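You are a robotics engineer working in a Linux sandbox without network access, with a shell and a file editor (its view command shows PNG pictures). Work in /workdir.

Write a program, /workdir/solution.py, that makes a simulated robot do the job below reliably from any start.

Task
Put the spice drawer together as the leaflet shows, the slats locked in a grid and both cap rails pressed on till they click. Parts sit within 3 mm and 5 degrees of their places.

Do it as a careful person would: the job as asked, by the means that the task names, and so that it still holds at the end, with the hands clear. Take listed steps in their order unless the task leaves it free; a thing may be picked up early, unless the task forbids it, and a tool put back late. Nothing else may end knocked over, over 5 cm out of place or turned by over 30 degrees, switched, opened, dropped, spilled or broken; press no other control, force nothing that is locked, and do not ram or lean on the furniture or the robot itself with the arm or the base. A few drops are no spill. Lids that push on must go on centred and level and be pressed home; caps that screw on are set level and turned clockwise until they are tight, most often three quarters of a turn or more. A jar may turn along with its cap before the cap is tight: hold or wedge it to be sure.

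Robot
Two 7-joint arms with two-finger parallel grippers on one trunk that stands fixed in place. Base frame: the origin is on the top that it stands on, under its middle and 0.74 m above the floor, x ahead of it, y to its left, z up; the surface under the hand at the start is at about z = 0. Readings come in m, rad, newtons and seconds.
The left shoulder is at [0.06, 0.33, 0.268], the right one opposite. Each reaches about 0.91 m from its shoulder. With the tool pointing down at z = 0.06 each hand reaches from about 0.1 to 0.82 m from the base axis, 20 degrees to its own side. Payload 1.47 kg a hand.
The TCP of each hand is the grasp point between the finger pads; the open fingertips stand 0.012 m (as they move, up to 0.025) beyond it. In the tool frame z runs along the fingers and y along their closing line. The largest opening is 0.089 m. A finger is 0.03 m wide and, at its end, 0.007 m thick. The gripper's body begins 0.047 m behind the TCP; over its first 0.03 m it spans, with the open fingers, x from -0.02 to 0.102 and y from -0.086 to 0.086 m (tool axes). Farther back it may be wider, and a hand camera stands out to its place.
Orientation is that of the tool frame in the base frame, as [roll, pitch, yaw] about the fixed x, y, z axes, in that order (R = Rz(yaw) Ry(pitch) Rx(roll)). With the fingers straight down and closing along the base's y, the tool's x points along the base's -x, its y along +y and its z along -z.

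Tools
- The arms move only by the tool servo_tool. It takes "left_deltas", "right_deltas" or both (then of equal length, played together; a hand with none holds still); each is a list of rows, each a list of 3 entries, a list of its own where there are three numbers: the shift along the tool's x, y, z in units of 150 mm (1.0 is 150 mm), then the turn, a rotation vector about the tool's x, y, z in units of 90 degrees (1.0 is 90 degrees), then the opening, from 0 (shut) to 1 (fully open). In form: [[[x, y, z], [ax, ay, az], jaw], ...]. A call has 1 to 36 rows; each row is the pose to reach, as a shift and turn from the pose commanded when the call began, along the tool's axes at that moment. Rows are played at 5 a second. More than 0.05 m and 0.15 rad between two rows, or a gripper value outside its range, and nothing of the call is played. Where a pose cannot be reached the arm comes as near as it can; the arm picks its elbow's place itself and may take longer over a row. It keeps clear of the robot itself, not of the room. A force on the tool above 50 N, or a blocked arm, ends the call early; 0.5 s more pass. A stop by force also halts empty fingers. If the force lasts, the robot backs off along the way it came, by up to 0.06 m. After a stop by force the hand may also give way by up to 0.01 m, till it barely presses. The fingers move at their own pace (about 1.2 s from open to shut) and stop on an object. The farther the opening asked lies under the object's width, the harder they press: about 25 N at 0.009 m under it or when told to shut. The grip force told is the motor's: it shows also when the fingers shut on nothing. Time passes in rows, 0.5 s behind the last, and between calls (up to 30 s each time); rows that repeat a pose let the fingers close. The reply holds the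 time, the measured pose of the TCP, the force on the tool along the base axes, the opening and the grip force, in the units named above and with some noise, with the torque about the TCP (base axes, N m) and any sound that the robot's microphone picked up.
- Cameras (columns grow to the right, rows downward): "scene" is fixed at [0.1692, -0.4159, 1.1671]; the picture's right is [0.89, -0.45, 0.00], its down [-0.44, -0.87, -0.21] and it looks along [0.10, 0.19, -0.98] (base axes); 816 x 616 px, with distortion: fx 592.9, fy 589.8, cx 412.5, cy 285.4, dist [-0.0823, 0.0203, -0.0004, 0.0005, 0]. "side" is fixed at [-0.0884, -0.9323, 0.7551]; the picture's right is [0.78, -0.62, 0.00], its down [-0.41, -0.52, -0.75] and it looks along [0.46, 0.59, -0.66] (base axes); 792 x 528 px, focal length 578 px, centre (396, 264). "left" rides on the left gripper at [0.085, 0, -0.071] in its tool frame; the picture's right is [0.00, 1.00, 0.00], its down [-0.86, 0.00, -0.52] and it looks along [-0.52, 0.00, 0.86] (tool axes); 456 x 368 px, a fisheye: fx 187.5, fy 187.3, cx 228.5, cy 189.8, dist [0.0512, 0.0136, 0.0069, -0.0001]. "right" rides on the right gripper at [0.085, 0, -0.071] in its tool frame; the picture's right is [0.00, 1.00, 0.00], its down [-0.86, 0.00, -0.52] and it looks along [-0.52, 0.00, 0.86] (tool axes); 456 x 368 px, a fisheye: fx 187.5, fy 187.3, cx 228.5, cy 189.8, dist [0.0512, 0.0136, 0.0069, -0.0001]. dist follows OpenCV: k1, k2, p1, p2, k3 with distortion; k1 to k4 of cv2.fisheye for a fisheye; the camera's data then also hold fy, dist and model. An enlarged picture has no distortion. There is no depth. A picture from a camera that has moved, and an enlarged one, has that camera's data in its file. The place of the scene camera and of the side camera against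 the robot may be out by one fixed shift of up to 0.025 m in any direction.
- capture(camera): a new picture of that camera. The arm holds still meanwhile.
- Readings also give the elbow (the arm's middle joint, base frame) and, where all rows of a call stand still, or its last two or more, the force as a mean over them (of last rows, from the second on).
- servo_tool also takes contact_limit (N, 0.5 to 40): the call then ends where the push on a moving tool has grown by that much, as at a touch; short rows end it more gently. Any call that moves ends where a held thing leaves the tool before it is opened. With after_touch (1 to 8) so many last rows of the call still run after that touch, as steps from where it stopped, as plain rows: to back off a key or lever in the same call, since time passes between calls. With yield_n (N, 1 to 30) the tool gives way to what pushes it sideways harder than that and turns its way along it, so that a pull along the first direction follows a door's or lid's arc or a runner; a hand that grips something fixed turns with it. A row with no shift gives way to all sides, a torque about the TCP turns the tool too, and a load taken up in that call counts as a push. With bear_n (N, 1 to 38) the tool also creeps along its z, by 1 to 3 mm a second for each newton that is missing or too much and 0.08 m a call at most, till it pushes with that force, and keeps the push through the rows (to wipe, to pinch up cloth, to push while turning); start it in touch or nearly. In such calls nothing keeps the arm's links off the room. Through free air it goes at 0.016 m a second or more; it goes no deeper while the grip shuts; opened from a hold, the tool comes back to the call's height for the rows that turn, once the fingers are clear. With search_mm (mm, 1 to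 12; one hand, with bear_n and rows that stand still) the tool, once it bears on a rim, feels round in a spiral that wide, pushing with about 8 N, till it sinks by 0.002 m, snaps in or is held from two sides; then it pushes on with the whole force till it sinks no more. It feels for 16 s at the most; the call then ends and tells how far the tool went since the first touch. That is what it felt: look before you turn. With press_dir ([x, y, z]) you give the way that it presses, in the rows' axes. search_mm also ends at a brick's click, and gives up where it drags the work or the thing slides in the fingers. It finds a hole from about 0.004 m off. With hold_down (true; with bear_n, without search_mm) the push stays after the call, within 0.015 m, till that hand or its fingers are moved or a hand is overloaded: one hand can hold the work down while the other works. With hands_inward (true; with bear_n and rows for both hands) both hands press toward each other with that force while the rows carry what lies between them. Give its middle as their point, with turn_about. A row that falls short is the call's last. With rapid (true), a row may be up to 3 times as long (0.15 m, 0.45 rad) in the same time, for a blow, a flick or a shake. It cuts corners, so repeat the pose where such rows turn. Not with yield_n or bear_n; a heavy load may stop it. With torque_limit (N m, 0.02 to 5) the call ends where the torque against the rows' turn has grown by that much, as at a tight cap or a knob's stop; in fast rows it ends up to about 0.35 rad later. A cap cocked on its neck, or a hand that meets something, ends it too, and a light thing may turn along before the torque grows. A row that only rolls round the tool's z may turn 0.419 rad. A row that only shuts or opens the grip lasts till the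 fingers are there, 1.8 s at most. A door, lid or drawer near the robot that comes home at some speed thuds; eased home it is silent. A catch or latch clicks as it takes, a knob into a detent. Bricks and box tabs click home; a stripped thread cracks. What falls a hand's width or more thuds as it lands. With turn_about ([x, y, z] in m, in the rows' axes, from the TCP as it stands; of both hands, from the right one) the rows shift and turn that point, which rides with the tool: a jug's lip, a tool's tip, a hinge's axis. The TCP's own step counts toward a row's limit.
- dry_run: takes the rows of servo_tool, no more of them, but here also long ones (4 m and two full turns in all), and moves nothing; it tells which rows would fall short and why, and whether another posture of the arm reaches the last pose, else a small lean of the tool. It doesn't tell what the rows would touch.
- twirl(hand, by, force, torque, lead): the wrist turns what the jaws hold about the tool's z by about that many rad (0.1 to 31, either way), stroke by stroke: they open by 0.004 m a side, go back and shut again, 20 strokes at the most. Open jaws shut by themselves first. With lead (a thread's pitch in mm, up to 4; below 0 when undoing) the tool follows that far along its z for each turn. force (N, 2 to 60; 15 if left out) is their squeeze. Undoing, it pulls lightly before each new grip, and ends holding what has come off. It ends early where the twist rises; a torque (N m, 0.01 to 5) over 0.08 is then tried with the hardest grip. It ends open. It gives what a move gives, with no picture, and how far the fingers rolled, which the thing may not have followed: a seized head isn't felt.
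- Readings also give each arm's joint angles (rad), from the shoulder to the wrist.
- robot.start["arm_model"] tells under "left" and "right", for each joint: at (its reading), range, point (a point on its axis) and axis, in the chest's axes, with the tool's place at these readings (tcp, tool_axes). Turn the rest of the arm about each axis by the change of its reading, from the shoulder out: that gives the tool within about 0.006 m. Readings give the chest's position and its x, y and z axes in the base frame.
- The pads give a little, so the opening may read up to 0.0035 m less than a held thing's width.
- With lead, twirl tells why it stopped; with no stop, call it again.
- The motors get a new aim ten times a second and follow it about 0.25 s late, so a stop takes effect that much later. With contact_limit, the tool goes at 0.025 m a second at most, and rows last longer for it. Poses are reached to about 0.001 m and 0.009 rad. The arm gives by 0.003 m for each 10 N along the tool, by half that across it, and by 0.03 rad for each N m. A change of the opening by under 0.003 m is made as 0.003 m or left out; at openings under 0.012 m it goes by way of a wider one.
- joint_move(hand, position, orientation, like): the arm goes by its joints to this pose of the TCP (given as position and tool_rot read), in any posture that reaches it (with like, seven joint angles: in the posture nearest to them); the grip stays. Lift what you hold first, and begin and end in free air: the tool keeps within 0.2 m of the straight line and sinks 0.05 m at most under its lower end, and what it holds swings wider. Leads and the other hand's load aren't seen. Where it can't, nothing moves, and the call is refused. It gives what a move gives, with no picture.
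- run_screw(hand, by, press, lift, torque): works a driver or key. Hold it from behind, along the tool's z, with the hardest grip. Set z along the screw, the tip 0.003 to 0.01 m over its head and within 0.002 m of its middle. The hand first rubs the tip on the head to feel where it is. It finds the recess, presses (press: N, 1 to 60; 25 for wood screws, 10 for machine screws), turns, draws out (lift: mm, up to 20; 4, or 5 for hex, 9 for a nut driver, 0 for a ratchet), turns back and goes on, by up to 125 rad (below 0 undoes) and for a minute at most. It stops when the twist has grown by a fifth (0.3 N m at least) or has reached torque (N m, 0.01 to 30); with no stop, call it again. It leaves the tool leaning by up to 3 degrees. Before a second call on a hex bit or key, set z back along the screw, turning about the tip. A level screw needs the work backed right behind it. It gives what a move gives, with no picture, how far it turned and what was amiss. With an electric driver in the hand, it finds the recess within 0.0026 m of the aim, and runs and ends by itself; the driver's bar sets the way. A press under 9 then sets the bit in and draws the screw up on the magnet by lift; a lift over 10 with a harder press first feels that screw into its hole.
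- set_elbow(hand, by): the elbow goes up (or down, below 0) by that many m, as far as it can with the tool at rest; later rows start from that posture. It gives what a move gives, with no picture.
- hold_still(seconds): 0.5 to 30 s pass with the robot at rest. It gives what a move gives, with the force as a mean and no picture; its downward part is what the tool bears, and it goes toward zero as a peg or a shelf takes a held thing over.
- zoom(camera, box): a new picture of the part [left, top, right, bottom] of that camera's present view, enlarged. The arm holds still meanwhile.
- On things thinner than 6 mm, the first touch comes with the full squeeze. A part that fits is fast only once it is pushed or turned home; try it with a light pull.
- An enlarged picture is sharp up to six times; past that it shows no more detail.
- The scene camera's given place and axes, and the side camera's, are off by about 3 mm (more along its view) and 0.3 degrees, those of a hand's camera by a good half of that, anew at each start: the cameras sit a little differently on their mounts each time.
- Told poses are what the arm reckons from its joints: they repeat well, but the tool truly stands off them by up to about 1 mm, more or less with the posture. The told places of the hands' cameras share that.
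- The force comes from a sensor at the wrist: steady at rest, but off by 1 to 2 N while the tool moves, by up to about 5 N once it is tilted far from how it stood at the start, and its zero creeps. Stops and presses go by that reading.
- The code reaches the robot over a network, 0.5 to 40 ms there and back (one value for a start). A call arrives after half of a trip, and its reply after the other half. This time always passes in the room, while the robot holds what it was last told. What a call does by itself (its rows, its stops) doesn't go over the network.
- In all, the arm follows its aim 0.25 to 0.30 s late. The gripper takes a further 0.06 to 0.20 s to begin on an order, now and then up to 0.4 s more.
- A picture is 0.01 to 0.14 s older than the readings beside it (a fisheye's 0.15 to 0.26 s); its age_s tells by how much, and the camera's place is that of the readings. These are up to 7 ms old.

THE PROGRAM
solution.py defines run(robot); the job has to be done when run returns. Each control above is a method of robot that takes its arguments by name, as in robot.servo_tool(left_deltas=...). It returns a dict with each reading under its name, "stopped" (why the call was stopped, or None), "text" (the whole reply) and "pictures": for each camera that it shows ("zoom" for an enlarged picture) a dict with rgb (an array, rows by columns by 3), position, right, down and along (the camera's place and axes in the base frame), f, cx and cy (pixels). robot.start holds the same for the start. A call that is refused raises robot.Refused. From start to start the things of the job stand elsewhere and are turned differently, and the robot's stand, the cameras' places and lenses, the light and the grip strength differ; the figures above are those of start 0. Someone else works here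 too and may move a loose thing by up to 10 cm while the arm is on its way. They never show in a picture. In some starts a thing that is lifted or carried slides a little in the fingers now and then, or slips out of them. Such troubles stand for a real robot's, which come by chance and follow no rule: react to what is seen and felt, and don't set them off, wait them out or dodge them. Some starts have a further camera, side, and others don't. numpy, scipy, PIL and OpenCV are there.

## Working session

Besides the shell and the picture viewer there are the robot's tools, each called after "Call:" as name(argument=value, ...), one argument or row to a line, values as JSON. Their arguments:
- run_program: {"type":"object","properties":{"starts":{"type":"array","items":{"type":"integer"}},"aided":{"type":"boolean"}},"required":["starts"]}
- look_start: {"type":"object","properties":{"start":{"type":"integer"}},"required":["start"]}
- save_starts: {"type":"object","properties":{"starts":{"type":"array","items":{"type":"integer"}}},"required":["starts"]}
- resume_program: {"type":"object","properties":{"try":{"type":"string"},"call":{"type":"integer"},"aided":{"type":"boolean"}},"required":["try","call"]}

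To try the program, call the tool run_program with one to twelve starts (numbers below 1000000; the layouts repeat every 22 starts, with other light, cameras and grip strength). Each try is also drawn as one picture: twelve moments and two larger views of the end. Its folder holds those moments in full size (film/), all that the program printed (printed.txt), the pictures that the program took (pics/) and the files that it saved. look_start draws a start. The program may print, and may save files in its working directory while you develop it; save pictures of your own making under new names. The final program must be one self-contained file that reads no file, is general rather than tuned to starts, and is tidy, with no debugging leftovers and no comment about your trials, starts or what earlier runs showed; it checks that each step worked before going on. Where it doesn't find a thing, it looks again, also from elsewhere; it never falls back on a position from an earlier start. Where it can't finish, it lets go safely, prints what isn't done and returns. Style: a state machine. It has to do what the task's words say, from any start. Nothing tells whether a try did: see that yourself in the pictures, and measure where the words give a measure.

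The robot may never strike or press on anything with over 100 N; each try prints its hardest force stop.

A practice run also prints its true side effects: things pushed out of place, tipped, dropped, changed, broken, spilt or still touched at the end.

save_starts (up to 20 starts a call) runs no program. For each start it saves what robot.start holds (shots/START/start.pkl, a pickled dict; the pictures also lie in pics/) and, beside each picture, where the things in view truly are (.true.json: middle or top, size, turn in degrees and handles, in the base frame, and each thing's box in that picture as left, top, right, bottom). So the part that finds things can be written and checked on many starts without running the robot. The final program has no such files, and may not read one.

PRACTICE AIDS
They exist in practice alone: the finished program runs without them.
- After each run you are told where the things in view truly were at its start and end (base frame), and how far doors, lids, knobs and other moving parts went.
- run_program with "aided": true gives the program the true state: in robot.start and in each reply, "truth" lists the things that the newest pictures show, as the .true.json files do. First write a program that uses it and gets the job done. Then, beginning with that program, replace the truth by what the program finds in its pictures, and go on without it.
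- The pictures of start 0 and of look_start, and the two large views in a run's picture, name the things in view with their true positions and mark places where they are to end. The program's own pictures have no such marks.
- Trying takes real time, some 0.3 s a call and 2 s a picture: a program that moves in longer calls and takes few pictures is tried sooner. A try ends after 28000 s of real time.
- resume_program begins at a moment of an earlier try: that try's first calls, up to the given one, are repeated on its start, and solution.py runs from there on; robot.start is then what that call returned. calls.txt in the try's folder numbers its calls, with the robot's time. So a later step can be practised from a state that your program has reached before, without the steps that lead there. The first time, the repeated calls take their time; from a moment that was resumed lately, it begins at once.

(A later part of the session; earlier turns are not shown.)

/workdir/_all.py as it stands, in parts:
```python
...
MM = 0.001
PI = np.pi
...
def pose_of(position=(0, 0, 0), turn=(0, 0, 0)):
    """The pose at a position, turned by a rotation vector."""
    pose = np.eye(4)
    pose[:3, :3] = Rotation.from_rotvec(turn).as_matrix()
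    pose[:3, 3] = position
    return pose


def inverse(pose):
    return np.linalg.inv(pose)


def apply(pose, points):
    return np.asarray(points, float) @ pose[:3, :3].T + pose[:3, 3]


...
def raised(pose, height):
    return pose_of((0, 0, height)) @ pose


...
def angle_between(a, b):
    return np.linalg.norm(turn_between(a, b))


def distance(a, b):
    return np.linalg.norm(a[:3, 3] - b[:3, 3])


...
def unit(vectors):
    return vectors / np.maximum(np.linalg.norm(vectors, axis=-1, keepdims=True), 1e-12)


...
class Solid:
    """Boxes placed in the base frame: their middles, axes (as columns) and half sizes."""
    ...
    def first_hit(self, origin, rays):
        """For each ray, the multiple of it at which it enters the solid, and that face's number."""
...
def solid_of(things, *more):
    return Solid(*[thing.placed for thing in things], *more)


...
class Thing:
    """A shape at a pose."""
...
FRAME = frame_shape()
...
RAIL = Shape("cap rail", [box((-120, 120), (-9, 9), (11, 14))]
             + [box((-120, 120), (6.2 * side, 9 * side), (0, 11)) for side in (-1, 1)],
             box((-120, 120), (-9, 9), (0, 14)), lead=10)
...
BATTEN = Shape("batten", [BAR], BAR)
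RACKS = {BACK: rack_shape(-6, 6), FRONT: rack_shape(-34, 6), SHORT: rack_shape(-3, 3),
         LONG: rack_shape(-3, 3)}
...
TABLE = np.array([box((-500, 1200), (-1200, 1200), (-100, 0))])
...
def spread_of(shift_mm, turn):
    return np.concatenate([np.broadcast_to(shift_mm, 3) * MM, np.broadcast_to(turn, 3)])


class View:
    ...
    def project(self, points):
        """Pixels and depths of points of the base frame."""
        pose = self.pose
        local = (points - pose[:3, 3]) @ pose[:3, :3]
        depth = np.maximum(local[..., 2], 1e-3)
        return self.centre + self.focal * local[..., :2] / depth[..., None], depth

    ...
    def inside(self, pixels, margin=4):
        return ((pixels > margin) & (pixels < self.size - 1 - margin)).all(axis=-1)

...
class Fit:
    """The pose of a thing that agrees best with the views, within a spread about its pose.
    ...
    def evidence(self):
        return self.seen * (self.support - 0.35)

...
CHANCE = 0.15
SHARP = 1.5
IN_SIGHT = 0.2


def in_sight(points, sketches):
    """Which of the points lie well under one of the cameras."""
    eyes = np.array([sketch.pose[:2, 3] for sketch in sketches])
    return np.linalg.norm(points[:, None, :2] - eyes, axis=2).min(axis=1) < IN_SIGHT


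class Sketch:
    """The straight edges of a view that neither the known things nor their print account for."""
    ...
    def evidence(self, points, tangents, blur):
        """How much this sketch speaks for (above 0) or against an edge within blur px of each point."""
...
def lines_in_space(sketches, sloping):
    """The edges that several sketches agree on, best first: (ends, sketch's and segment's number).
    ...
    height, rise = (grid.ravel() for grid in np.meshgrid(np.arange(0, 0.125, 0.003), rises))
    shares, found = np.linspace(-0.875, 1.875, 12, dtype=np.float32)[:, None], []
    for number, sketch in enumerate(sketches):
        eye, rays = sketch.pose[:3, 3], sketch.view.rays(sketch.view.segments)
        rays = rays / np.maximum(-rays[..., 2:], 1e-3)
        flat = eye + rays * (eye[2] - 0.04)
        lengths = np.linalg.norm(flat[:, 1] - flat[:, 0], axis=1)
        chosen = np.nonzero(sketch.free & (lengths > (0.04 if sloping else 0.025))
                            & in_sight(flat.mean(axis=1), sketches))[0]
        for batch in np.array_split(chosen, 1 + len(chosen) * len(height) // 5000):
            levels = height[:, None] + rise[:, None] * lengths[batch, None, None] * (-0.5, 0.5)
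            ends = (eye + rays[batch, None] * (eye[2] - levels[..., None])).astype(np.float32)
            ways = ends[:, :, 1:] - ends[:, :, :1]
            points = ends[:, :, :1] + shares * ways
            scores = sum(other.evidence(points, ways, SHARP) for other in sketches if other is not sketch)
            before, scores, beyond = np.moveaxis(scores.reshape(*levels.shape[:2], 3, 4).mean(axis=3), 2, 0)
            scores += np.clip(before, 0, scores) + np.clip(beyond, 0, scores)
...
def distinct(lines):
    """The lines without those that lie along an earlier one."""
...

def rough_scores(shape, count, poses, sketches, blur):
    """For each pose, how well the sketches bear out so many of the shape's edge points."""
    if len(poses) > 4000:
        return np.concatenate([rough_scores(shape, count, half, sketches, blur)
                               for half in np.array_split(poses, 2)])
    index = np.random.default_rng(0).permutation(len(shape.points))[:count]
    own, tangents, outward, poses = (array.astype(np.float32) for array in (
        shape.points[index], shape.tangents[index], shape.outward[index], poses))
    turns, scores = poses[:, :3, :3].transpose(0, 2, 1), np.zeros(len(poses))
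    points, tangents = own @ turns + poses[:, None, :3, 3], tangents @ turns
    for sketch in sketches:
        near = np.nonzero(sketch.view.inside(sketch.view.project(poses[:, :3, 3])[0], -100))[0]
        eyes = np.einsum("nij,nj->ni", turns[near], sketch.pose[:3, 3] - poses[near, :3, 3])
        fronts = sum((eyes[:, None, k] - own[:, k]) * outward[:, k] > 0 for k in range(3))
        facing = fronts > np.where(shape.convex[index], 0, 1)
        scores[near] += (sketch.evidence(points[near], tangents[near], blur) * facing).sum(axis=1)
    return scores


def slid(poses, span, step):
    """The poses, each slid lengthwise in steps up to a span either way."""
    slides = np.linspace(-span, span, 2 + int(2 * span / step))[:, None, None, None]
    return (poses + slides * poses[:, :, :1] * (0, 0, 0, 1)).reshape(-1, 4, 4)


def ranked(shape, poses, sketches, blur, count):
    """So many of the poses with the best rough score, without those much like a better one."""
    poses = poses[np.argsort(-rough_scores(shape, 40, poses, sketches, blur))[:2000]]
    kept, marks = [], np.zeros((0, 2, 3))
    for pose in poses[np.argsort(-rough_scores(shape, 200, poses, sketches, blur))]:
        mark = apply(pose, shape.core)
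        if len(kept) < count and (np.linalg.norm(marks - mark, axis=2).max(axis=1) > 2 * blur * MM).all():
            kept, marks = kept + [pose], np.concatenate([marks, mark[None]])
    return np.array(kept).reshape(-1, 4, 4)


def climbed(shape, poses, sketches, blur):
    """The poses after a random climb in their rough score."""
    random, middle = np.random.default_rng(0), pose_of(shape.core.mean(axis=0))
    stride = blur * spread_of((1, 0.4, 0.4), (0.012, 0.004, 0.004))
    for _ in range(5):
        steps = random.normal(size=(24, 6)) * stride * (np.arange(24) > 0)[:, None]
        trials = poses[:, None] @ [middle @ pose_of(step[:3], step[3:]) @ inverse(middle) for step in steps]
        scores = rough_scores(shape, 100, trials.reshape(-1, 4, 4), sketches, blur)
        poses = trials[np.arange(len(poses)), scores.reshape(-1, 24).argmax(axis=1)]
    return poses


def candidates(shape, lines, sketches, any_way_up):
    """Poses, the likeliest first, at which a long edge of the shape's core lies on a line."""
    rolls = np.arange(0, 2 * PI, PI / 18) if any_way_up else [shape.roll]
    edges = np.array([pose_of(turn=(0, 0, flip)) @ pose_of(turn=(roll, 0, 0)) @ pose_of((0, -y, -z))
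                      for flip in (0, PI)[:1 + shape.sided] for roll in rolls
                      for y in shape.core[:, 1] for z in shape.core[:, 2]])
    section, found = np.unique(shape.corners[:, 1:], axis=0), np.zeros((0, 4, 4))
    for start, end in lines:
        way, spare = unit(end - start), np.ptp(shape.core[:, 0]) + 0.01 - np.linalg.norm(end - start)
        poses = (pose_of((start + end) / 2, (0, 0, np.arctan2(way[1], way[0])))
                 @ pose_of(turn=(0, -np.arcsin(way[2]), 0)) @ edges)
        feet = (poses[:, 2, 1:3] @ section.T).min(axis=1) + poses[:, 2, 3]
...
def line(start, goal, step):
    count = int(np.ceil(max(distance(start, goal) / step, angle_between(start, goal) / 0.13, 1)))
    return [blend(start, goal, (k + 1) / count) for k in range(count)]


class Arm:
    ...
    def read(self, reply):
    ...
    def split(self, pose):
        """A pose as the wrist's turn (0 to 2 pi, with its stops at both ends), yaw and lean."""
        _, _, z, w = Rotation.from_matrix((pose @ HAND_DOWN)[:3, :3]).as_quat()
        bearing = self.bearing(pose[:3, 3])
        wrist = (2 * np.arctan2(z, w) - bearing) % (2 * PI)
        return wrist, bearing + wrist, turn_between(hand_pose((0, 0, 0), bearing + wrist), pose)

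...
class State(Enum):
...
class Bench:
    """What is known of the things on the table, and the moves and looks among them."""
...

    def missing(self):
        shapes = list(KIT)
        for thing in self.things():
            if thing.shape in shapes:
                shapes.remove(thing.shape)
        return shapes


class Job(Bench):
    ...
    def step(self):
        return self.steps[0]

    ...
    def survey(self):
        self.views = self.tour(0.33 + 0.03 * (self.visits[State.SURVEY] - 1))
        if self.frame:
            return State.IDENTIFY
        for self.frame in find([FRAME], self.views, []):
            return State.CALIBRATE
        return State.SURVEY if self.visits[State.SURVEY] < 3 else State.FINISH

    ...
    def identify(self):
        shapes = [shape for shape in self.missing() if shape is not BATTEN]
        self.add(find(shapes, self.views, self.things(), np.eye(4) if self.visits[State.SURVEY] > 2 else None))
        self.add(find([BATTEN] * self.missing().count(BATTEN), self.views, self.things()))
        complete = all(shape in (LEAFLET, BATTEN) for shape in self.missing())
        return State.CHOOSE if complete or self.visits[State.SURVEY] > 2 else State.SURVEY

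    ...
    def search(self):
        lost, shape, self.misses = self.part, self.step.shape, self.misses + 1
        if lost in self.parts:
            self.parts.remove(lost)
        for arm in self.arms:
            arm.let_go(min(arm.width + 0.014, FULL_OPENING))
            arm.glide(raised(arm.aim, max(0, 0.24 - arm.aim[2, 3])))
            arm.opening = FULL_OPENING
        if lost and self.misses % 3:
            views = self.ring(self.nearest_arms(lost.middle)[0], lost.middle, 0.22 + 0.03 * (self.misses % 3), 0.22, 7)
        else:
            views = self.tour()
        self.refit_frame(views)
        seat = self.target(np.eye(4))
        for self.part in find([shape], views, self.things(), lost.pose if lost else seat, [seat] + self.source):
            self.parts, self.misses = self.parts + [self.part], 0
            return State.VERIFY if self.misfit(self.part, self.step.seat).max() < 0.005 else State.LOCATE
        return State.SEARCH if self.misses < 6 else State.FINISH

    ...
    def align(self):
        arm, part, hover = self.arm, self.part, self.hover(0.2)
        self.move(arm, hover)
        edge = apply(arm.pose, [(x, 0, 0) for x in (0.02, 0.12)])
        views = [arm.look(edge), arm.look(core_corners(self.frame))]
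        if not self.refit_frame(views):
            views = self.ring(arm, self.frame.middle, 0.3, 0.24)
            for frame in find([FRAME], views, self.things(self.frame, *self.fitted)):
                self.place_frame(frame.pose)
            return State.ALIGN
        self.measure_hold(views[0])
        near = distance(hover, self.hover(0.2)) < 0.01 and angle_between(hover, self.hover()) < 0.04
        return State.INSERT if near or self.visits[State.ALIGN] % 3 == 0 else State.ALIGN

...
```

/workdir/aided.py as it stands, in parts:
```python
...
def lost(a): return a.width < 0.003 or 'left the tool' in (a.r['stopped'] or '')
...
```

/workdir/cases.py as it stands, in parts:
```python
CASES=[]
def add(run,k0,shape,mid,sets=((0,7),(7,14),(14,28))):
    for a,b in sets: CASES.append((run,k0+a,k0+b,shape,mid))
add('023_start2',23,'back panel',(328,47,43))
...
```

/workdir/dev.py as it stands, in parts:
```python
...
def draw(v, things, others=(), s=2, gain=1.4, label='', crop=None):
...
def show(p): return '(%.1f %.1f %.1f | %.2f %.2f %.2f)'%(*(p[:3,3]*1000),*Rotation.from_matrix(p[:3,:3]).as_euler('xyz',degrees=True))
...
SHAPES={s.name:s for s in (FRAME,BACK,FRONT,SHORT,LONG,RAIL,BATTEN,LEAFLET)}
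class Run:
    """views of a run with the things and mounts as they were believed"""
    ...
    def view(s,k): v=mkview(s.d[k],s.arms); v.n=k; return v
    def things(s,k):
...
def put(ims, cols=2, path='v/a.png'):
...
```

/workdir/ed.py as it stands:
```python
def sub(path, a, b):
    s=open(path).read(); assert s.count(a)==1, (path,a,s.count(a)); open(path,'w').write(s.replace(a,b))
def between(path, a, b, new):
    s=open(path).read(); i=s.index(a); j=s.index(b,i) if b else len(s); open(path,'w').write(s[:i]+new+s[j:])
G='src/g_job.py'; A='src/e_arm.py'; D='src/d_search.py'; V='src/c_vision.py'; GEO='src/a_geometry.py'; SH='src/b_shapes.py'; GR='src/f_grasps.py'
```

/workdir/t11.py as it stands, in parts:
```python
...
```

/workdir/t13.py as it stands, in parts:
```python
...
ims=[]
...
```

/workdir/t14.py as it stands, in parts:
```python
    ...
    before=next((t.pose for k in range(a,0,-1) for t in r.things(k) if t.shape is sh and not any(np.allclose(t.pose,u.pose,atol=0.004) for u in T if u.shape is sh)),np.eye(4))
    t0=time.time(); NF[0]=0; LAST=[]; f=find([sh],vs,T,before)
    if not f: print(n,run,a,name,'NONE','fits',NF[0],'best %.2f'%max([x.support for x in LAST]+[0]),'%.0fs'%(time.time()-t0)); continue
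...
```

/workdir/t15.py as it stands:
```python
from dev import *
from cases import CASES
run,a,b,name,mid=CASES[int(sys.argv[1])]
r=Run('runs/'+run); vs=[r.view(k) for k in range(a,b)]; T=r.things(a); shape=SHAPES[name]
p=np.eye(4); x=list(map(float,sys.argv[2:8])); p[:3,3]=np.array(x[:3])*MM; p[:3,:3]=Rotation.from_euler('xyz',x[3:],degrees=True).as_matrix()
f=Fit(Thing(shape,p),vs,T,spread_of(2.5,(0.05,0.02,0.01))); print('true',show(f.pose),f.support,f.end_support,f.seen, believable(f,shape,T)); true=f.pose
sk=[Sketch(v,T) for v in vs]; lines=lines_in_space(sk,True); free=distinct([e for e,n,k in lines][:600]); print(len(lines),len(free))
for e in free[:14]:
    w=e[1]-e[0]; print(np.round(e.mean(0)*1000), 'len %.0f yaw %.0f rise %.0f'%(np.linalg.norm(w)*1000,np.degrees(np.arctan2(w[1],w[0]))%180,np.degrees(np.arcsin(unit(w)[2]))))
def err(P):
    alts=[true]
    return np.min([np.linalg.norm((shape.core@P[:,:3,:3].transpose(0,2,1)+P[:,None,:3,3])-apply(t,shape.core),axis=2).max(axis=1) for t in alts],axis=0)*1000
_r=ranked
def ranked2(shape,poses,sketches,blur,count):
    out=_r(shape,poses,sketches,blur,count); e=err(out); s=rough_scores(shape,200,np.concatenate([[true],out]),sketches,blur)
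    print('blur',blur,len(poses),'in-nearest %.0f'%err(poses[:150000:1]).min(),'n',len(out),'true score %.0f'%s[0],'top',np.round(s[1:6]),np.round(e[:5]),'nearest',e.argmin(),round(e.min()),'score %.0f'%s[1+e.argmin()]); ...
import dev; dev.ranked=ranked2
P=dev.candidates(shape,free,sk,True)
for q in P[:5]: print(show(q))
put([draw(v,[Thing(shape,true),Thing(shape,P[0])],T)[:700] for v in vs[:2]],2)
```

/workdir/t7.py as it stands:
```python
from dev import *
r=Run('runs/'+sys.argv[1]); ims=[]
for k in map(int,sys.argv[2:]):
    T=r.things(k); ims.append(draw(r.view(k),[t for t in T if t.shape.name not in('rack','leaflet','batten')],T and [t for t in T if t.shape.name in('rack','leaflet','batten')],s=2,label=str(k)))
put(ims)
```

```bash
cd /workdir && python t15.py 22 330.1 6.3 23 -32.25 0.16 179.9; cp v/a.png v/b.png; python t15.py 27 490 -165 3 -90 0 -90
```

```text
true (330.8 5.5 24.0 | -32.46 0.06 -179.99) 0.7631848752582919 0.7131017505489813 1508 True
128 110
[330.  10.  27.] len 90 yaw 0 rise -1
[356.  11.  27.] len 116 yaw 180 rise 0
[368.  10.  27.] len 128 yaw 180 rise -3
[387.  12.  39.] len 146 yaw 1 rise -10
[374.  11.  15.] len 139 yaw 0 rise 4
[355.  13.  15.] len 120 yaw 0 rise 1
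[236.  10.  27.] len 83 yaw 180 rise -1
[237.  11.  24.] len 83 yaw 0 rise -1
[356.  11.  39.] len 77 yaw 180 rise 1
[428.  11.  15.] len 85 yaw 1 rise 13
[437.  10.  27.] len 57 yaw 180 rise 0
[235.   9.  15.] len 87 yaw 0 rise -4
[269.  11.  15.] len 72 yaw 179 rise -4
[243.  12.  36.] len 74 yaw 178 rise 14
blur 5 153552 in-nearest 3 n 60 true score 178 top [314. 312. 305. 305. 303.] [280. 278. 282. 282. 309.] nearest 18 67 score 285
blur 3 60 in-nearest 71 n 30 true score 158 top [257. 257. 254. 252. 250.] [84. 78. 73. 74. 84.] nearest 2 73 score 254
blur 1.5 30 in-nearest 72 n 20 true score 136 top [198. 195. 193. 186. 185.] [82. 79. 78. 74. 72.] nearest 4 72 score 185
blur 1.5 20 in-nearest 72 n 12 true score 136 top [201. 199. 197. 196. 186.] [79. 76. 83. 72. 74.] nearest 3 72 score 196
(330.8 79.2 8.1 | -79.22 -0.41 179.51)
(330.4 79.1 10.8 | -78.86 -0.85 179.39)
(330.3 78.7 7.7 | -78.76 1.65 179.76)
(329.2 78.7 12.1 | -78.90 -4.83 179.68)
(327.5 79.1 16.3 | -78.98 0.34 179.67)
true (491.7 -167.9 4.2 | -90.62 -0.19 -89.89) 0.6994386622696684 0.14882789488943726 409 False
61 61
[ 746. -131.  114.] len 156 yaw 103 rise 27
[ 493. -166.    9.] len 268 yaw 90 rise 0
[ 491. -158.    6.] len 254 yaw 90 rise 1
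[ 491. -158.    6.] len 252 yaw 90 rise -1
[ 495. -152.   18.] len 240 yaw 91 rise 4
[ 491. -213.    3.] len 72 yaw 88 rise -6
[ 494. -214.   15.] len 69 yaw 89 rise -4
[ 759. -102.   84.] len 194 yaw 92 rise 3
[ 749. -132.  114.] len 161 yaw 103 rise -27
[ 494. -157.   18.] len 244 yaw 90 rise 1
[ 498. -173.   21.] len 255 yaw 88 rise -4
[ 760. -313.   84.] len 164 yaw 96 rise 14
[ 761. -151.   75.] len 48 yaw 91 rise 2
[ 760. -129.   81.] len 46 yaw 93 rise 7
blur 5 153016 in-nearest 3 n 60 true score -2 top [224. 218. 218. 216. 215.] [486. 474. 478. 467. 494.] nearest 59 267 score 195
blur 3 60 in-nearest 272 n 30 true score -23 top [172. 166. 162. 159. 159.] [429. 432. 432. 421. 427.] nearest 22 272 score 145
blur 1.5 30 in-nearest 271 n 20 true score -36 top [83. 80. 74. 72. 68.] [425. 298. 575. 413. 422.] nearest 1 298 score 80
blur 1.5 20 in-nearest 295 n 12 true score -36 top [98. 83. 82. 78. 76.] [423. 295. 413. 427. 432.] nearest 1 295 score 83
(735.1 -221.5 131.4 | 156.19 -0.42 90.22)
(606.3 -440.3 0.6 | -16.07 3.43 -89.86)
(756.1 -209.3 83.7 | 153.07 -27.68 102.75)
(759.0 -217.9 76.7 | -24.22 -2.33 91.19)
(739.1 -232.2 123.2 | 156.08 -5.83 93.05)
```

View /workdir/v/a.png

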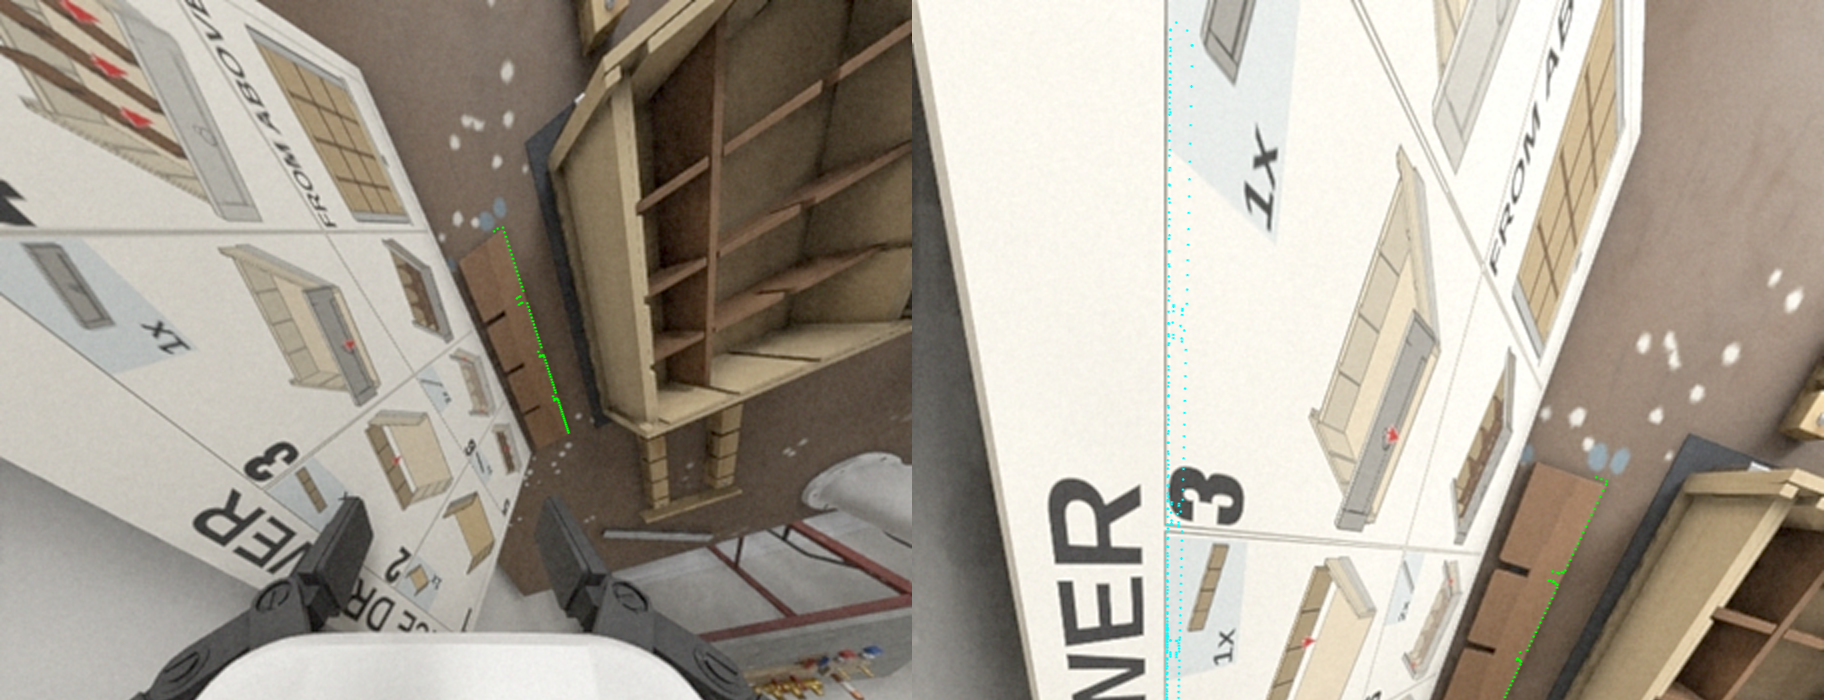

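```bash
cd /workdir && python - <<'EOF'
from ed import *
sub(D,'''        scores[near] += (sketch.evidence(points[near], tangents[near], blur) * facing).sum(axis=1)
''','''        scores[near] += (sketch.evidence(points[near], tangents[near], blur) * facing) @ weights
''')
sub(D,'''    points, tangents = own @ turns''','''    weights = np.where(tangents[:, 0] == 0, CROSSWISE_WEIGHT, 1)
    points, tangents = own @ turns''')
sub(D,"SHARP = 1.5\n","SHARP = 1.5\nCROSSWISE_WEIGHT = 3\n")
EOF
python t15.py 22 330.1 6.3 23 -32.25 0.16 179.9 | tail -9 &  python t15.py 19 330.1 6.3 23 -32.25 0.16 179.9 | tail -9; wait
```

```text
blur 5 151712 in-nearest 4 n 60 true score 269 top [492. 471. 449. 447. 446.] [311. 301. 213. 204. 300.] nearest 57 129 score 397
blur 3 60 in-nearest 134 n 30 true score 233 top [321. 318. 314. 313. 310.] [204. 203. 317. 210. 200.] nearest 28 134 score 264
blur 1.5 30 in-nearest 135 n 20 true score 188 top [129. 123. 120. 120. 109.] [208. 207. 184. 205. 306.] nearest 19 135 score 65
blur 1.5 20 in-nearest 133 n 12 true score 188 top [167. 138. 138. 135. 125.] [186. 202. 202. 196. 206.] nearest 0 186 score 167
(288.2 14.7 31.4 | -178.81 29.29 176.78)
(170.8 14.8 41.9 | 95.72 -5.04 178.32)
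(170.0 12.9 41.1 | 99.98 -5.86 179.36)
(170.7 6.4 40.3 | 100.35 -7.02 -176.52)
(168.0 18.0 36.5 | 92.20 -6.04 176.79)
blur 5 153552 in-nearest 3 n 60 true score 217 top [405. 400. 397. 394. 393.] [316. 130. 278. 132. 309.] nearest 31 127 score 357
blur 3 60 in-nearest 121 n 30 true score 192 top [308. 299. 294. 282. 278.] [151. 150. 182. 157. 149.] nearest 25 121 score 233
blur 1.5 30 in-nearest 124 n 20 true score 165 top [165. 150. 103.  93.  82.] [133. 140. 181. 130. 151.] nearest 18 124 score 46
blur 1.5 20 in-nearest 125 n 12 true score 165 top [172. 165. 123. 122. 105.] [133. 140. 151. 151. 182.] nearest 7 133 score 99
(265.0 81.7 0.9 | -85.16 10.57 178.44)
(267.2 83.3 -5.7 | -82.46 12.53 177.66)
(334.5 9.4 20.3 | 98.31 13.78 -179.64)
(335.3 9.5 15.8 | 97.80 11.91 -179.78)
(264.1 12.3 -3.6 | 97.96 14.48 179.05)
```

```bash
cd /workdir && python - <<'EOF'
from ed import *
between(D,"def rough_scores(","", '''def slid(poses, span, step):
    """The poses, each slid lengthwise in steps up to a span either way."""
    slides = np.linspace(-span, span, 2 + int(2 * span / step))[:, None, None, None]
    return (poses + slides * poses[:, :, :1] * (0, 0, 0, 1)).reshape(-1, 4, 4)


def look_alikes(shape, pose):
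    """The other poses in which a part has the same outline."""
    middle = pose_of(shape.core.mean(axis=0))
    return [pose @ middle @ pose_of(turn=(roll, 0, 0)) @ pose_of(turn=(0, 0, flip)) @ inverse(middle)
            for roll in np.arange(0, 2 * PI, PI / 2 if shape is RAIL else PI)
            for flip in (0, PI)[:1 + shape.sided]][1:]


class Finder:
    """Looks in some views for things beside those that are known.

    They are taken to stand upright, unless they may have fallen from a pose before; that pose
    then decides between look-alikes where the views cannot.
    """

    def __init__(self, views, known, before=None):
        self.views, self.known, self.before, self.fallen = views, list(known), before, before is not None
        eyes = np.array([view.pose[:2, 3] for view in views])
        self.area = np.array([eyes.min(axis=0) - 2 * IN_SIGHT, eyes.max(axis=0) + 2 * IN_SIGHT])
        self.take_stock()
        self.lines = lines_in_space(self.sketches, self.fallen)

    def take_stock(self):
        """Sketches what the known things leave unexplained, and maps their heights."""
        self.sketches = [Sketch(view, self.known) for view in self.views]
        solid, eye = solid_of(self.known, (np.eye(4), TABLE)), np.array([0, 0, 100.0])
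        xs, ys = (np.arange(*ends, CELL) for ends in self.area.T)
        shares = [solid.first_hit(eye, np.column_stack([x + 0 * ys, ys, 0 * ys]) - eye)[0] for x in xs]
        self.relief = np.maximum(eye[2] * (1 - np.array(shares)), 0)

    def rough_scores(self, shape, count, poses, blur):
        """For each pose, how well the sketches bear out so many of the shape's edge points, less
        a penalty for those that would lie in something known."""
        if len(poses) > 4000:
            return np.concatenate([self.rough_scores(shape, count, half, blur)
                                   for half in np.array_split(poses, 2)])
        index = np.random.default_rng(0).permutation(len(shape.points))[:count]
        own, tangents, outward, poses = (array.astype(np.float32) for array in (
            shape.points[index], shape.tangents[index], shape.outward[index], poses))
        turns, weights = poses[:, :3, :3].transpose(0, 2, 1), np.where(tangents[:, 0] == 0, CROSSWISE, 1)
        inner = np.clip(own, shape.core[0] + CELL, shape.core[1] - CELL) @ turns + poses[:, None, :3, 3]
        cells = np.clip((inner[..., :2] - self.area[0]) / CELL + 0.5, 0, np.array(self.relief.shape) - 1)
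        sunk = inner[..., 2] < self.relief[tuple(np.moveaxis(cells.astype(int), 2, 0))] - CELL
        scores = -SUNK * sunk.sum(axis=1)
        points, tangents = own @ turns + poses[:, None, :3, 3], tangents @ turns
        for sketch in self.sketches:
            near = np.nonzero(sketch.view.inside(sketch.view.project(poses[:, :3, 3])[0], -100))[0]
            eyes = np.einsum("nij,nj->ni", turns[near], sketch.pose[:3, 3] - poses[near, :3, 3])
            fronts = sum((eyes[:, None, k] - own[:, k]) * outward[:, k] > 0 for k in range(3))
            facing = fronts > np.where(shape.convex[index], 0, 1)
            scores[near] += (sketch.evidence(points[near], tangents[near], blur) * facing) @ weights
        return scores

    def ranked(self, shape, poses, blur, count):
        """So many of the poses with the best rough score, without those much like a better one."""
        poses = poses[np.argsort(-self.rough_scores(shape, 40, poses, blur))[:2000]]
        kept, marks = [], np.zeros((0, 2, 3))
        for pose in poses[np.argsort(-self.rough_scores(shape, 200, poses, blur))]:
            mark = apply(pose, shape.core)
            if len(kept) < count and (np.linalg.norm(marks - mark, axis=2).max(axis=1) > 2 * blur * MM).all():
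                kept, marks = kept + [pose], np.concatenate([marks, mark[None]])
        return np.array(kept).reshape(-1, 4, 4)

    def climbed(self, shape, poses, blur):
        """The poses after a random climb in their rough score."""
        random, middle = np.random.default_rng(0), pose_of(shape.core.mean(axis=0))
        stride = blur * spread_of((1, 0.4, 0.4), (0.012, 0.004, 0.004))
        for _ in range(5):
            steps = random.normal(size=(24, 6)) * stride * (np.arange(24) > 0)[:, None]
            trials = poses[:, None] @ [middle @ pose_of(step[:3], step[3:]) @ inverse(middle) for step in steps]
            scores = self.rough_scores(shape, 100, trials.reshape(-1, 4, 4), blur)
            poses = trials[np.arange(len(poses)), scores.reshape(-1, 24).argmax(axis=1)]
        return poses

    def candidates(self, shape):
        """Poses, the likeliest first, at which a long edge of the shape's core lies on a line."""
        rolls = np.arange(0, 2 * PI, PI / 18) if self.fallen else [shape.roll]
        edges = np.array([pose_of(turn=(0, 0, flip)) @ pose_of(turn=(roll, 0, 0)) @ pose_of((0, -y, -z))
                          for flip in (0, PI)[:1 + shape.sided] for roll in rolls
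                          for y in shape.core[:, 1] for z in shape.core[:, 2]])
        section, found = np.unique(shape.corners[:, 1:], axis=0), np.zeros((0, 4, 4))
        for start, end in distinct([ends for ends, number, k in self.lines if self.sketches[number].free[k]][:600]):
            way, spare = unit(end - start), np.ptp(shape.core[:, 0]) + 0.01 - np.linalg.norm(end - start)
            poses = (pose_of((start + end) / 2, (0, 0, np.arctan2(way[1], way[0])))
                     @ pose_of(turn=(0, -np.arcsin(way[2]), 0)) @ edges)
            feet = (poses[:, 2, 1:3] @ section.T).min(axis=1) + poses[:, 2, 3]
            if spare > 0 and len(found) < 150000:
                poses = poses[(feet > -0.006) & (self.fallen | (feet < 0.012))]
                found = np.concatenate([found, slid(poses, spare / 2, 0.01 if self.fallen else 0.004)])
        for blur, count in ((5, 60), (3, 30), (SHARP, 20)) if self.fallen else ():
            found = self.climbed(shape, self.ranked(shape, found, blur, count), blur)
        return self.ranked(shape, found, SHARP, 12)

    def merit(self, shape, fit):
        """How much speaks for a fit; nothing, if the thing would float or stick in another."""
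        solid, table = Solid((fit.pose, shape.boxes)), (np.eye(4), TABLE)
        firm = [thing for thing in self.known if thing.shape not in RACKS.values()]
        gap = solid.gap(solid_of(self.known, table))
        if (not fit.good or fit.seen < 60 or gap > (0.005 if shape in (RAIL, BATTEN) else 0.012)
                or solid.gap(solid_of(firm, (raised(table[0], -0.003), TABLE))) < -0.004):
            return 0
        turned = angle_between(self.before, fit.pose) if self.fallen else 0
        return fit.seen * fit.support ** 4 * np.exp(-0.5 * (gap / 0.006) ** 2 - 0.03 * turned)

    def best_fit(self, shape, poses):
        """The fit with most merit that starts from one of the poses, or None."""
        fits, spread = [], spread_of(2.5, (0.05, 0.02, 0.01) if self.fallen else (0.015, 0.01, 0.01))
        for pose in poses:
            fit = Fit(Thing(shape, pose), self.views, self.known, spread)
            if fit.support > 0.33 and not fit.sure:
                pose, = self.ranked(shape, slid(fit.pose[None], shape.high[0], 0.003), SHARP, 1)
                fit = max(fit, Fit(Thing(shape, pose), self.views, self.known, spread), key=lambda f: f.evidence)
            rivals = [Fit(Thing(shape, pose), self.views, self.known, spread_of(1.5, (0.04, 0.006, 0.006)))
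                      for pose in (look_alikes(shape, fit.pose) if fit.support > 0.33 and self.fallen else ())]
            fits += [fit for fit in [fit] + rivals if self.merit(shape, fit)]
            if any(fit.sure for fit in fits):
                break
        return max(fits, default=None, key=lambda fit: (1 + 0.2 * fit.sure) * self.merit(shape, fit))

    def find(self, shapes, hints=()):
        """Those of the shapes that the views show, the plainest first; hints are poses to try first."""
        wanted, found = list(shapes), []
        for doubtful in (False, True)[len(shapes) == 1:]:
            for shape in list(wanted):
                poses = [*hints, *self.candidates(shape)]
                fit = self.best_fit(shape, poses if doubtful else poses[:4])
                if fit and (fit.sure or doubtful):
                    wanted.remove(shape)
                    found.append(Thing(shape, raised(fit.pose, max(0, -apply(fit.pose, shape.corners)[:, 2].min()))))
                    self.known.append(found[-1])
                    self.take_stock()
        return found
''')
sub(D,"CROSSWISE_WEIGHT = 3\n","CROSSWISE, SUNK = 1.0, 10.0\nCELL = 0.003\n")
s=open('t14.py').read().replace("f=find([sh],vs,T,before)","f=Finder(vs,T,before).find([sh])"); open('t14.py','w').write(s)
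open('t15.py','w').write('''from dev import *
import dev
from cases import CASES
run,a,b,name,mid=CASES[int(sys.argv[1])]
r=Run('runs/'+run); vs=[r.view(k) for k in range(a,b)]; T=r.things(a); shape=SHAPES[name]
p=np.eye(4); x=list(map(float,sys.argv[2:8])); p[:3,3]=np.array(x[:3])*MM; p[:3,:3]=Rotation.from_euler('xyz',x[3:],degrees=True).as_matrix()
for kv in sys.argv[8:]: k,v=kv.split('='); setattr(dev,k,float(v))
F=Finder(vs,T,p)
f=Fit(Thing(shape,p),vs,T,spread_of(2.5,(0.05,0.02,0.01))); print('true',show(f.pose),f.support,f.end_support,f.seen, F.merit(shape,f)); true=f.pose
def err(P):
    alts=[true]+look_alikes(shape,true)
    return np.min([np.linalg.norm((shape.core@P[:,:3,:3].transpose(0,2,1)+P[:,None,:3,3])-apply(t,shape.core),axis=2).max(axis=1) for t in alts],axis=0)*1000
_r=F.ranked
def ranked2(shape,poses,blur,count):
    out=_r(shape,poses,blur,count); e=err(out); s=F.rough_scores(shape,200,np.concatenate([[true],out]),blur)
    print('blur',blur,len(poses),'in-nearest %.0f'%err(poses[:150000:1]).min(),'n',len(out),'true score %.0f'%s[0],'top',np.round(s[1:6]),np.round(e[:5]),'nearest',e.argmin(),round(e.min()),'score %.0f'%s[1+e.argmin()]); return out
F.ranked=ranked2
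P=F.candidates(shape)
for q in P[:3]: print(show(q))
put([draw(v,[Thing(shape,true),Thing(shape,P[0])],T)[:700] for v in vs[:2]],2)
''')
EOF
for o in "CROSSWISE=1" "CROSSWISE=2"; do python t15.py 22 330.1 6.3 23 -32.25 0.16 179.9 $o > /tmp/a.txt &  python t15.py 19 330.1 6.3 23 -32.25 0.16 179.9 $o > /tmp/b.txt; wait; cat /tmp/a.txt /tmp/b.txt; done
```

```text
true (330.8 5.5 24.0 | -32.46 0.06 -179.99) 0.7631848752582919 0.7131017505489813 1508 492.49268575114525
blur 5 153552 in-nearest 3 n 60 true score 178 top [214. 212. 208. 208. 204.] [83. 90. 78. 87. 84.] nearest 5 3 score 204
blur 3 60 in-nearest 3 n 30 true score 158 top [181. 163. 158. 155. 155.] [ 3. 82. 78.  6. 61.] nearest 0 3 score 181
blur 1.5 30 in-nearest 3 n 20 true score 136 top [141. 118. 112.  96.  90.] [ 3.  5. 82. 88. 80.] nearest 0 3 score 141
blur 1.5 20 in-nearest 1 n 12 true score 136 top [155. 127. 114. 112. 112.] [ 1.  2. 81. 82. 86.] nearest 0 1 score 155
(330.2 -32.0 83.3 | -147.76 0.31 -0.08)
(329.8 -32.1 82.2 | 146.96 0.53 -179.82)
(327.5 48.2 86.8 | -152.19 0.68 179.85)
true (330.0 6.4 23.7 | -32.62 0.01 179.97) 0.6623358345419631 0.6485933678579671 1601 290.0523448191731
blur 5 151712 in-nearest 4 n 60 true score 230 top [268. 257. 245. 244. 244.] [62. 57. 51.  9.  5.] nearest 52 4 score 220
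blur 3 60 in-nearest 2 n 30 true score 200 top [205. 193. 187. 186. 185.] [ 6. 16. 61.  2. 11.] nearest 3 2 score 186
blur 1.5 30 in-nearest 2 n 20 true score 163 top [170. 169. 150. 147. 100.] [ 5.  3.  2. 12. 61.] nearest 2 2 score 150
blur 1.5 20 in-nearest 2 n 12 true score 163 top [183. 183. 166. 147. 114.] [ 6.  2. 10.  3. 64.] nearest 1 2 score 183
(332.0 -30.7 81.8 | -148.09 1.82 0.01)
(329.6 -29.7 83.2 | -148.90 -0.60 -0.09)
(335.3 -30.8 85.6 | -147.97 2.09 -0.04)
true (330.8 5.5 24.0 | -32.46 0.06 -179.99) 0.7631848752582919 0.7131017505489813 1508 492.49268575114525
blur 5 153552 in-nearest 3 n 60 true score 198 top [271. 263. 244. 244. 238.] [258. 268. 263. 272.  83.] nearest 7 3 score 233
blur 3 60 in-nearest 3 n 30 true score 175 top [206. 184. 180. 178. 174.] [  3.  61.   3.   4. 266.] nearest 2 3 score 180
blur 1.5 30 in-nearest 2 n 20 true score 150 top [158. 145. 136.  78.  76.] [ 3.  2.  5. 76. 93.] nearest 1 2 score 145
blur 1.5 20 in-nearest 2 n 12 true score 150 top [176. 149. 148.  87.  87.] [ 3.  2.  3. 76. 82.] nearest 1 2 score 149
(329.9 -30.9 84.5 | -148.73 -0.88 -0.15)
(330.3 -33.5 83.5 | 145.92 0.03 -179.56)
(330.7 5.7 22.9 | 32.92 -0.68 -0.14)
true (330.0 6.4 23.7 | -32.62 0.01 179.97) 0.6623358345419631 0.6485933678579671 1601 290.0523448191731
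blur 5 151712 in-nearest 4 n 60 true score 250 top [314. 307. 298. 295. 290.] [ 62.  57. 177.  61.  55.] nearest 27 5 score 265
blur 3 60 in-nearest 7 n 30 true score 217 top [217. 207. 203. 203. 200.] [ 9. 10. 65. 61. 53.] nearest 13 7 score 193
blur 1.5 30 in-nearest 5 n 20 true score 175 top [183. 162. 159. 156.  92.] [ 5.  5.  8.  6. 63.] nearest 1 5 score 162
blur 1.5 20 in-nearest 2 n 12 true score 175 top [195. 183. 166. 163. 105.] [ 5.  7.  2.  4. 64.] nearest 2 2 score 166
(331.9 -30.0 81.4 | -148.78 1.32 0.03)
(327.9 -29.5 83.8 | -148.99 -2.71 -0.40)
(330.1 -31.1 83.6 | 147.59 -0.35 -179.97)
```

```bash
cd /workdir && python - <<'EOF'
from ed import *
sub(D,"CROSSWISE, SUNK = 1.0, 10.0\n","SUNK = 10.0\n")
sub(D,"turns, weights = poses[:, :3, :3].transpose(0, 2, 1), np.where(tangents[:, 0] == 0, CROSSWISE, 1)","turns = poses[:, :3, :3].transpose(0, 2, 1)")
sub(D,"* facing) @ weights","* facing).sum(axis=1)")
sub(D,'''def in_sight(points, sketches):
    """Which of the points lie well under one of the cameras."""
    eyes = np.array([sketch.pose[:2, 3] for sketch in sketches])
    return np.linalg.norm(points[:, None, :2] - eyes, axis=2).min(axis=1) < IN_SIGHT
''','''def in_sight(points, views):
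    """Which of the points lie well under one of the cameras."""
    eyes = np.array([view.pose[:2, 3] for view in views])
    return np.linalg.norm(points[..., None, :2] - eyes, axis=-1).min(axis=-1) < IN_SIGHT
''')
sub(G,"for self.frame in find([FRAME], self.views, []):","for self.frame in Finder(self.views, []).find([FRAME]):")
sub(G,'''        self.add(find(shapes, self.views, self.things(), np.eye(4) if self.visits[State.SURVEY] > 2 else None))
        self.add(find([BATTEN] * self.missing().count(BATTEN), self.views, self.things()))
''','''        self.add(Finder(self.views, self.things(), np.eye(4) if self.visits[State.SURVEY] > 2 else None).find(shapes))
        self.add(Finder(self.views, self.things()).find([BATTEN] * self.missing().count(BATTEN)))
''')
sub(G,"for frame in find([FRAME], views, self.things(self.frame, *self.fitted)):","for frame in Finder(views, self.things(self.frame, *self.fitted)).find([FRAME]):")
sub(G,'''        for self.part in find([shape], views, self.things(), lost.pose if lost else seat, [seat] + self.source):
            self.parts, self.misses = self.parts + [self.part], 0
''','''        for self.part in self.look_for(shape, views, lost.pose if lost else seat, [seat] + self.source):
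            self.misses = 0
''')
sub(G,'''    def missing(self):''','''    def look_for(self, shape, views, before, hints):
        """Finds a part that has got away, and the loose parts that it may have shifted."""
        shifted = []
        for part in self.parts:
            if part not in self.fitted and in_sight(part.middle, views):
                fit = Fit(part, views, self.things(part), spread_of(2, (0.04, 0.01, 0.01)))
                part.pose = fit.pose if fit.good else part.pose
                shifted += [part] * (not fit.sure)
        self.parts = [part for part in self.parts if part not in shifted]
        found = Finder(views, self.things(), before).find([shape], hints)
        self.parts += found
        for part in shifted:
            self.parts += (Finder(views, self.things(), part.pose).find([part.shape], [part.pose])
                           or [part] * (solid_of([part]).gap(solid_of(found)) > -0.004))
        return found

    def missing(self):''')
open('t14.py','w').write('''from dev import *
from cases import CASES
sel=sys.argv[1:]
NF=[0]; _f=Fit.__init__
def _f2(s,*a,**k): NF[0]+=1; _f(s,*a,**k); LAST.append(s)
Fit.__init__=_f2
cache_={}
def bench(T):
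    B=Bench.__new__(Bench); B.frame=T[0]; B.parts=[t for t in T[1:] if t.shape in (*RACKS,RAIL)]; B.fixtures=[t for t in T[1:] if t not in B.parts]
    B.fitted={t:np.linalg.inv(T[0].pose)@t.pose for t in B.parts if np.linalg.norm(t.middle[:2]-T[0].middle[:2])<0.145}
    return B
for n,(run,a,b,name,mid) in enumerate(CASES):
    if sel and not any(x==str(n) or (x.startswith('0') and len(x)>2 and run.startswith(x)) or (x=='odd' and n%2) or (x=='even' and n%2==0) for x in sel): continue
    if run not in cache_: cache_={run:Run('runs/'+run)}
    r=cache_[run]; vs=[r.view(k) for k in range(a,b)]; T=r.things(a); sh=SHAPES[name]
    before=next((t.pose for k in range(a,0,-1) for t in r.things(k) if t.shape is sh and not any(np.allclose(t.pose,u.pose,atol=0.004) for u in T if u.shape is sh)),np.eye(4))
    B=bench(T); old=[(t.shape,t.pose) for t in B.parts]
    t0=time.time(); NF[0]=0; LAST=[]; f=B.look_for(sh,vs,before,[])
    moved=[(t.shape.name,show(t.pose)) for t in B.parts if t not in f and not any(s is t.shape and np.abs(apply(p,s.core)-apply(t.pose,s.core)).max()<0.004 for s,p in old)]
    extra='moved %s lost %d'%(moved,len(old)+len(f)-len(B.parts))
    if not f: print(n,run,a,name,'NONE','fits',NF[0],'best %.2f'%max([x.support for x in LAST]+[0]),'%.0fs'%(time.time()-t0),extra,flush=True); continue
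    ft=min(LAST,key=lambda x:distance(x.pose,f[0].pose)+angle_between(x.pose,f[0].pose))
    print(n,run,a,name,show(f[0].pose),'err',mid and np.round(f[0].middle*1000-mid),'sup %.2f %.2f'%(ft.support,ft.end_support),'fits',NF[0],'%.0fs'%(time.time()-t0),extra,flush=True)
''')
EOF
grep -n "find(" t11.py t7.py t13.py | head; (python t14.py odd > /tmp/a.txt 2>&1 &  python t14.py even > /tmp/b.txt 2>&1; wait);  cat /tmp/a.txt /tmp/b.txt | sort -n
```

```text
t11.py:6:    g=find([FRAME],vs,[])
t11.py:8:    f=find(KIT[:-2],vs,F); f+=find(KIT[-2:],vs,F+f)
                                        ~~~~~~~~~~^^^^^^^^^^^^^^^^^
                                        ~~~~~~~~~~^^^^^^^^^^^^^^^^^
       ~~~~~~~^~~~~~~~~~~~~~~~~~~~~~~~~~~~~~~~~~~~~~~~~~~~~~~~~~
       ~~~~~~~^~~~~~~~~~~~~~~~~~~~~~~~~~~~~~~~~~~~~~~~~~~~~~~~~~
    or [part] * (solid_of([part]).gap(solid_of(found)) > -0.004))
    or [part] * (solid_of([part]).gap(solid_of(found)) > -0.004))
    t0=time.time(); NF[0]=0; LAST=[]; f=B.look_for(sh,vs,before,[])
    t0=time.time(); NF[0]=0; LAST=[]; f=B.look_for(sh,vs,before,[])
  File "/workdir/_all.py", line 1224, in look_for
  File "/workdir/_all.py", line 1224, in look_for
  File "/workdir/t14.py", line 18, in <module>
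  File "/workdir/t14.py", line 18, in <module>
0 023_start2 23 back panel (328.2 22.1 21.7 | 49.65 -0.13 179.91) err [0. 2. 1.] sup 0.70 0.70 fits 49 86s moved [('short slat', '(330.0 75.7 58.5 | 173.87 -0.07 -0.07)')] lost 0
Traceback (most recent call last):
Traceback (most recent call last):
TypeError: can't multiply sequence by non-int of type 'numpy.bool'
TypeError: can't multiply sequence by non-int of type 'numpy.bool'
1 023_start2 30 back panel (328.2 22.2 20.9 | 49.27 -0.02 179.92) err [0. 2. 1.] sup 0.70 0.69 fits 44 84s moved [] lost 0
2 023_start2 37 back panel (328.0 21.1 21.0 | 50.71 0.02 179.92) err [0. 1. 0.] sup 0.68 0.71 fits 66 89s moved [('short slat', '(296.4 -432.5 58.9 | -179.53 0.04 179.89)')] lost 0
4 023_start7 30 back panel (345.4 25.5 23.7 | 49.01 2.21 -177.20) err [0. 1. 1.] sup 0.70 0.67 fits 47 25s moved [('short slat', '(329.8 76.0 3.6 | 2.93 -0.26 0.20)')] lost 0
6 023_start11 23 back panel (309.9 21.9 21.8 | 49.20 0.42 179.99) err [-0.  1.  2.] sup 0.70 0.70 fits 30 27s moved [] lost 0
```

```bash
cd /workdir && python - <<'EOF'
from ed import *
between(D,"    def find(self, shapes","",'''    def find(self, shapes, sure=False, hints=()):
        """Those of the shapes that the views show, or surely show; hints are poses to try first."""
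        found = []
        for shape in shapes:
            fit = self.best_fit(shape, [*hints, *self.candidates(shape)][:4 if sure else None])
            if fit and (fit.sure or not sure):
                sunk = max(0, -apply(fit.pose, shape.corners)[:, 2].min())
                found.append(Thing(shape, raised(fit.pose, sunk)))
                self.known.append(found[-1])
                self.take_stock()
        return found
''')
sub(D,"& in_sight(flat.mean(axis=1), sketches))[0]","& in_sight(flat.mean(axis=1), [other.view for other in sketches]))[0]")
between(G,"    def look_for(","    def missing(",'''    def look_for(self, shape, views, before, hints):
        """Finds a part that has got away, and the loose parts whose place it has taken."""
        doubted = []
        for part in self.parts:
            if part not in self.fitted and in_sight(part.middle, views):
                fit = Fit(part, views, self.things(part), spread_of(2, (0.04, 0.01, 0.01)))
                part.pose = fit.pose if fit.sure else part.pose
                doubted += [] if fit.sure else [part]
        found = Finder(views, self.things(*doubted), before).find([shape], hints=hints)
        self.parts += found
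        for part in doubted:
            if solid_of([part]).gap(solid_of(found)) < -0.004:
                self.parts.remove(part)
                self.parts += Finder(views, self.things(), part.pose).find([part.shape], sure=True)
        return found

''')
between(G,"        shapes = [shape for shape in self.missing() if shape is not BATTEN]","        complete =",'''        finder = Finder(self.views, self.things(), np.eye(4) if self.visits[State.SURVEY] > 2 else None)
        for sure in (True, False):
            self.add(finder.find([shape for shape in self.missing() if shape is not BATTEN], sure))
        self.add(Finder(self.views, self.things()).find([BATTEN] * self.missing().count(BATTEN)))
''')
EOF
cat t11.py; (python t14.py odd > /tmp/a.txt 2>&1 &  python t14.py even > /tmp/b.txt 2>&1; wait);  cat /tmp/a.txt /tmp/b.txt | sort -n
```

```text
from dev import *
for name in sys.argv[1:]:
    r=Run('runs/'+name); vs=[r.view(k) for k in range(14)]; T=r.things(r.tags('locate')[0]); F=[t for t in T if t.shape is FRAME]
    t0=time.time(); m={n:a.mount for n,a in r.arms.items()}
    for a in r.arms.values(): a.mount=np.eye(4)
    g=find([FRAME],vs,[])
    for n,a in r.arms.items(): a.mount=m[n]
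    f=find(KIT[:-2],vs,F); f+=find(KIT[-2:],vs,F+f)
    e=[min([np.linalg.norm(t.middle-u.middle)*1000 for u in T if u.shape is t.shape]+[999]) for t in g+f]
    print(name,len(g),len(f),'%.0f s'%(time.time()-t0),np.round(e).astype(int),[s.name for s in set(KIT) if KIT.count(s)!=sum(t.shape is s for t in f)],flush=True)
Still running in the background as job /tmp/bash_jobs.1000/75ccae169823 (pid 6222).
```

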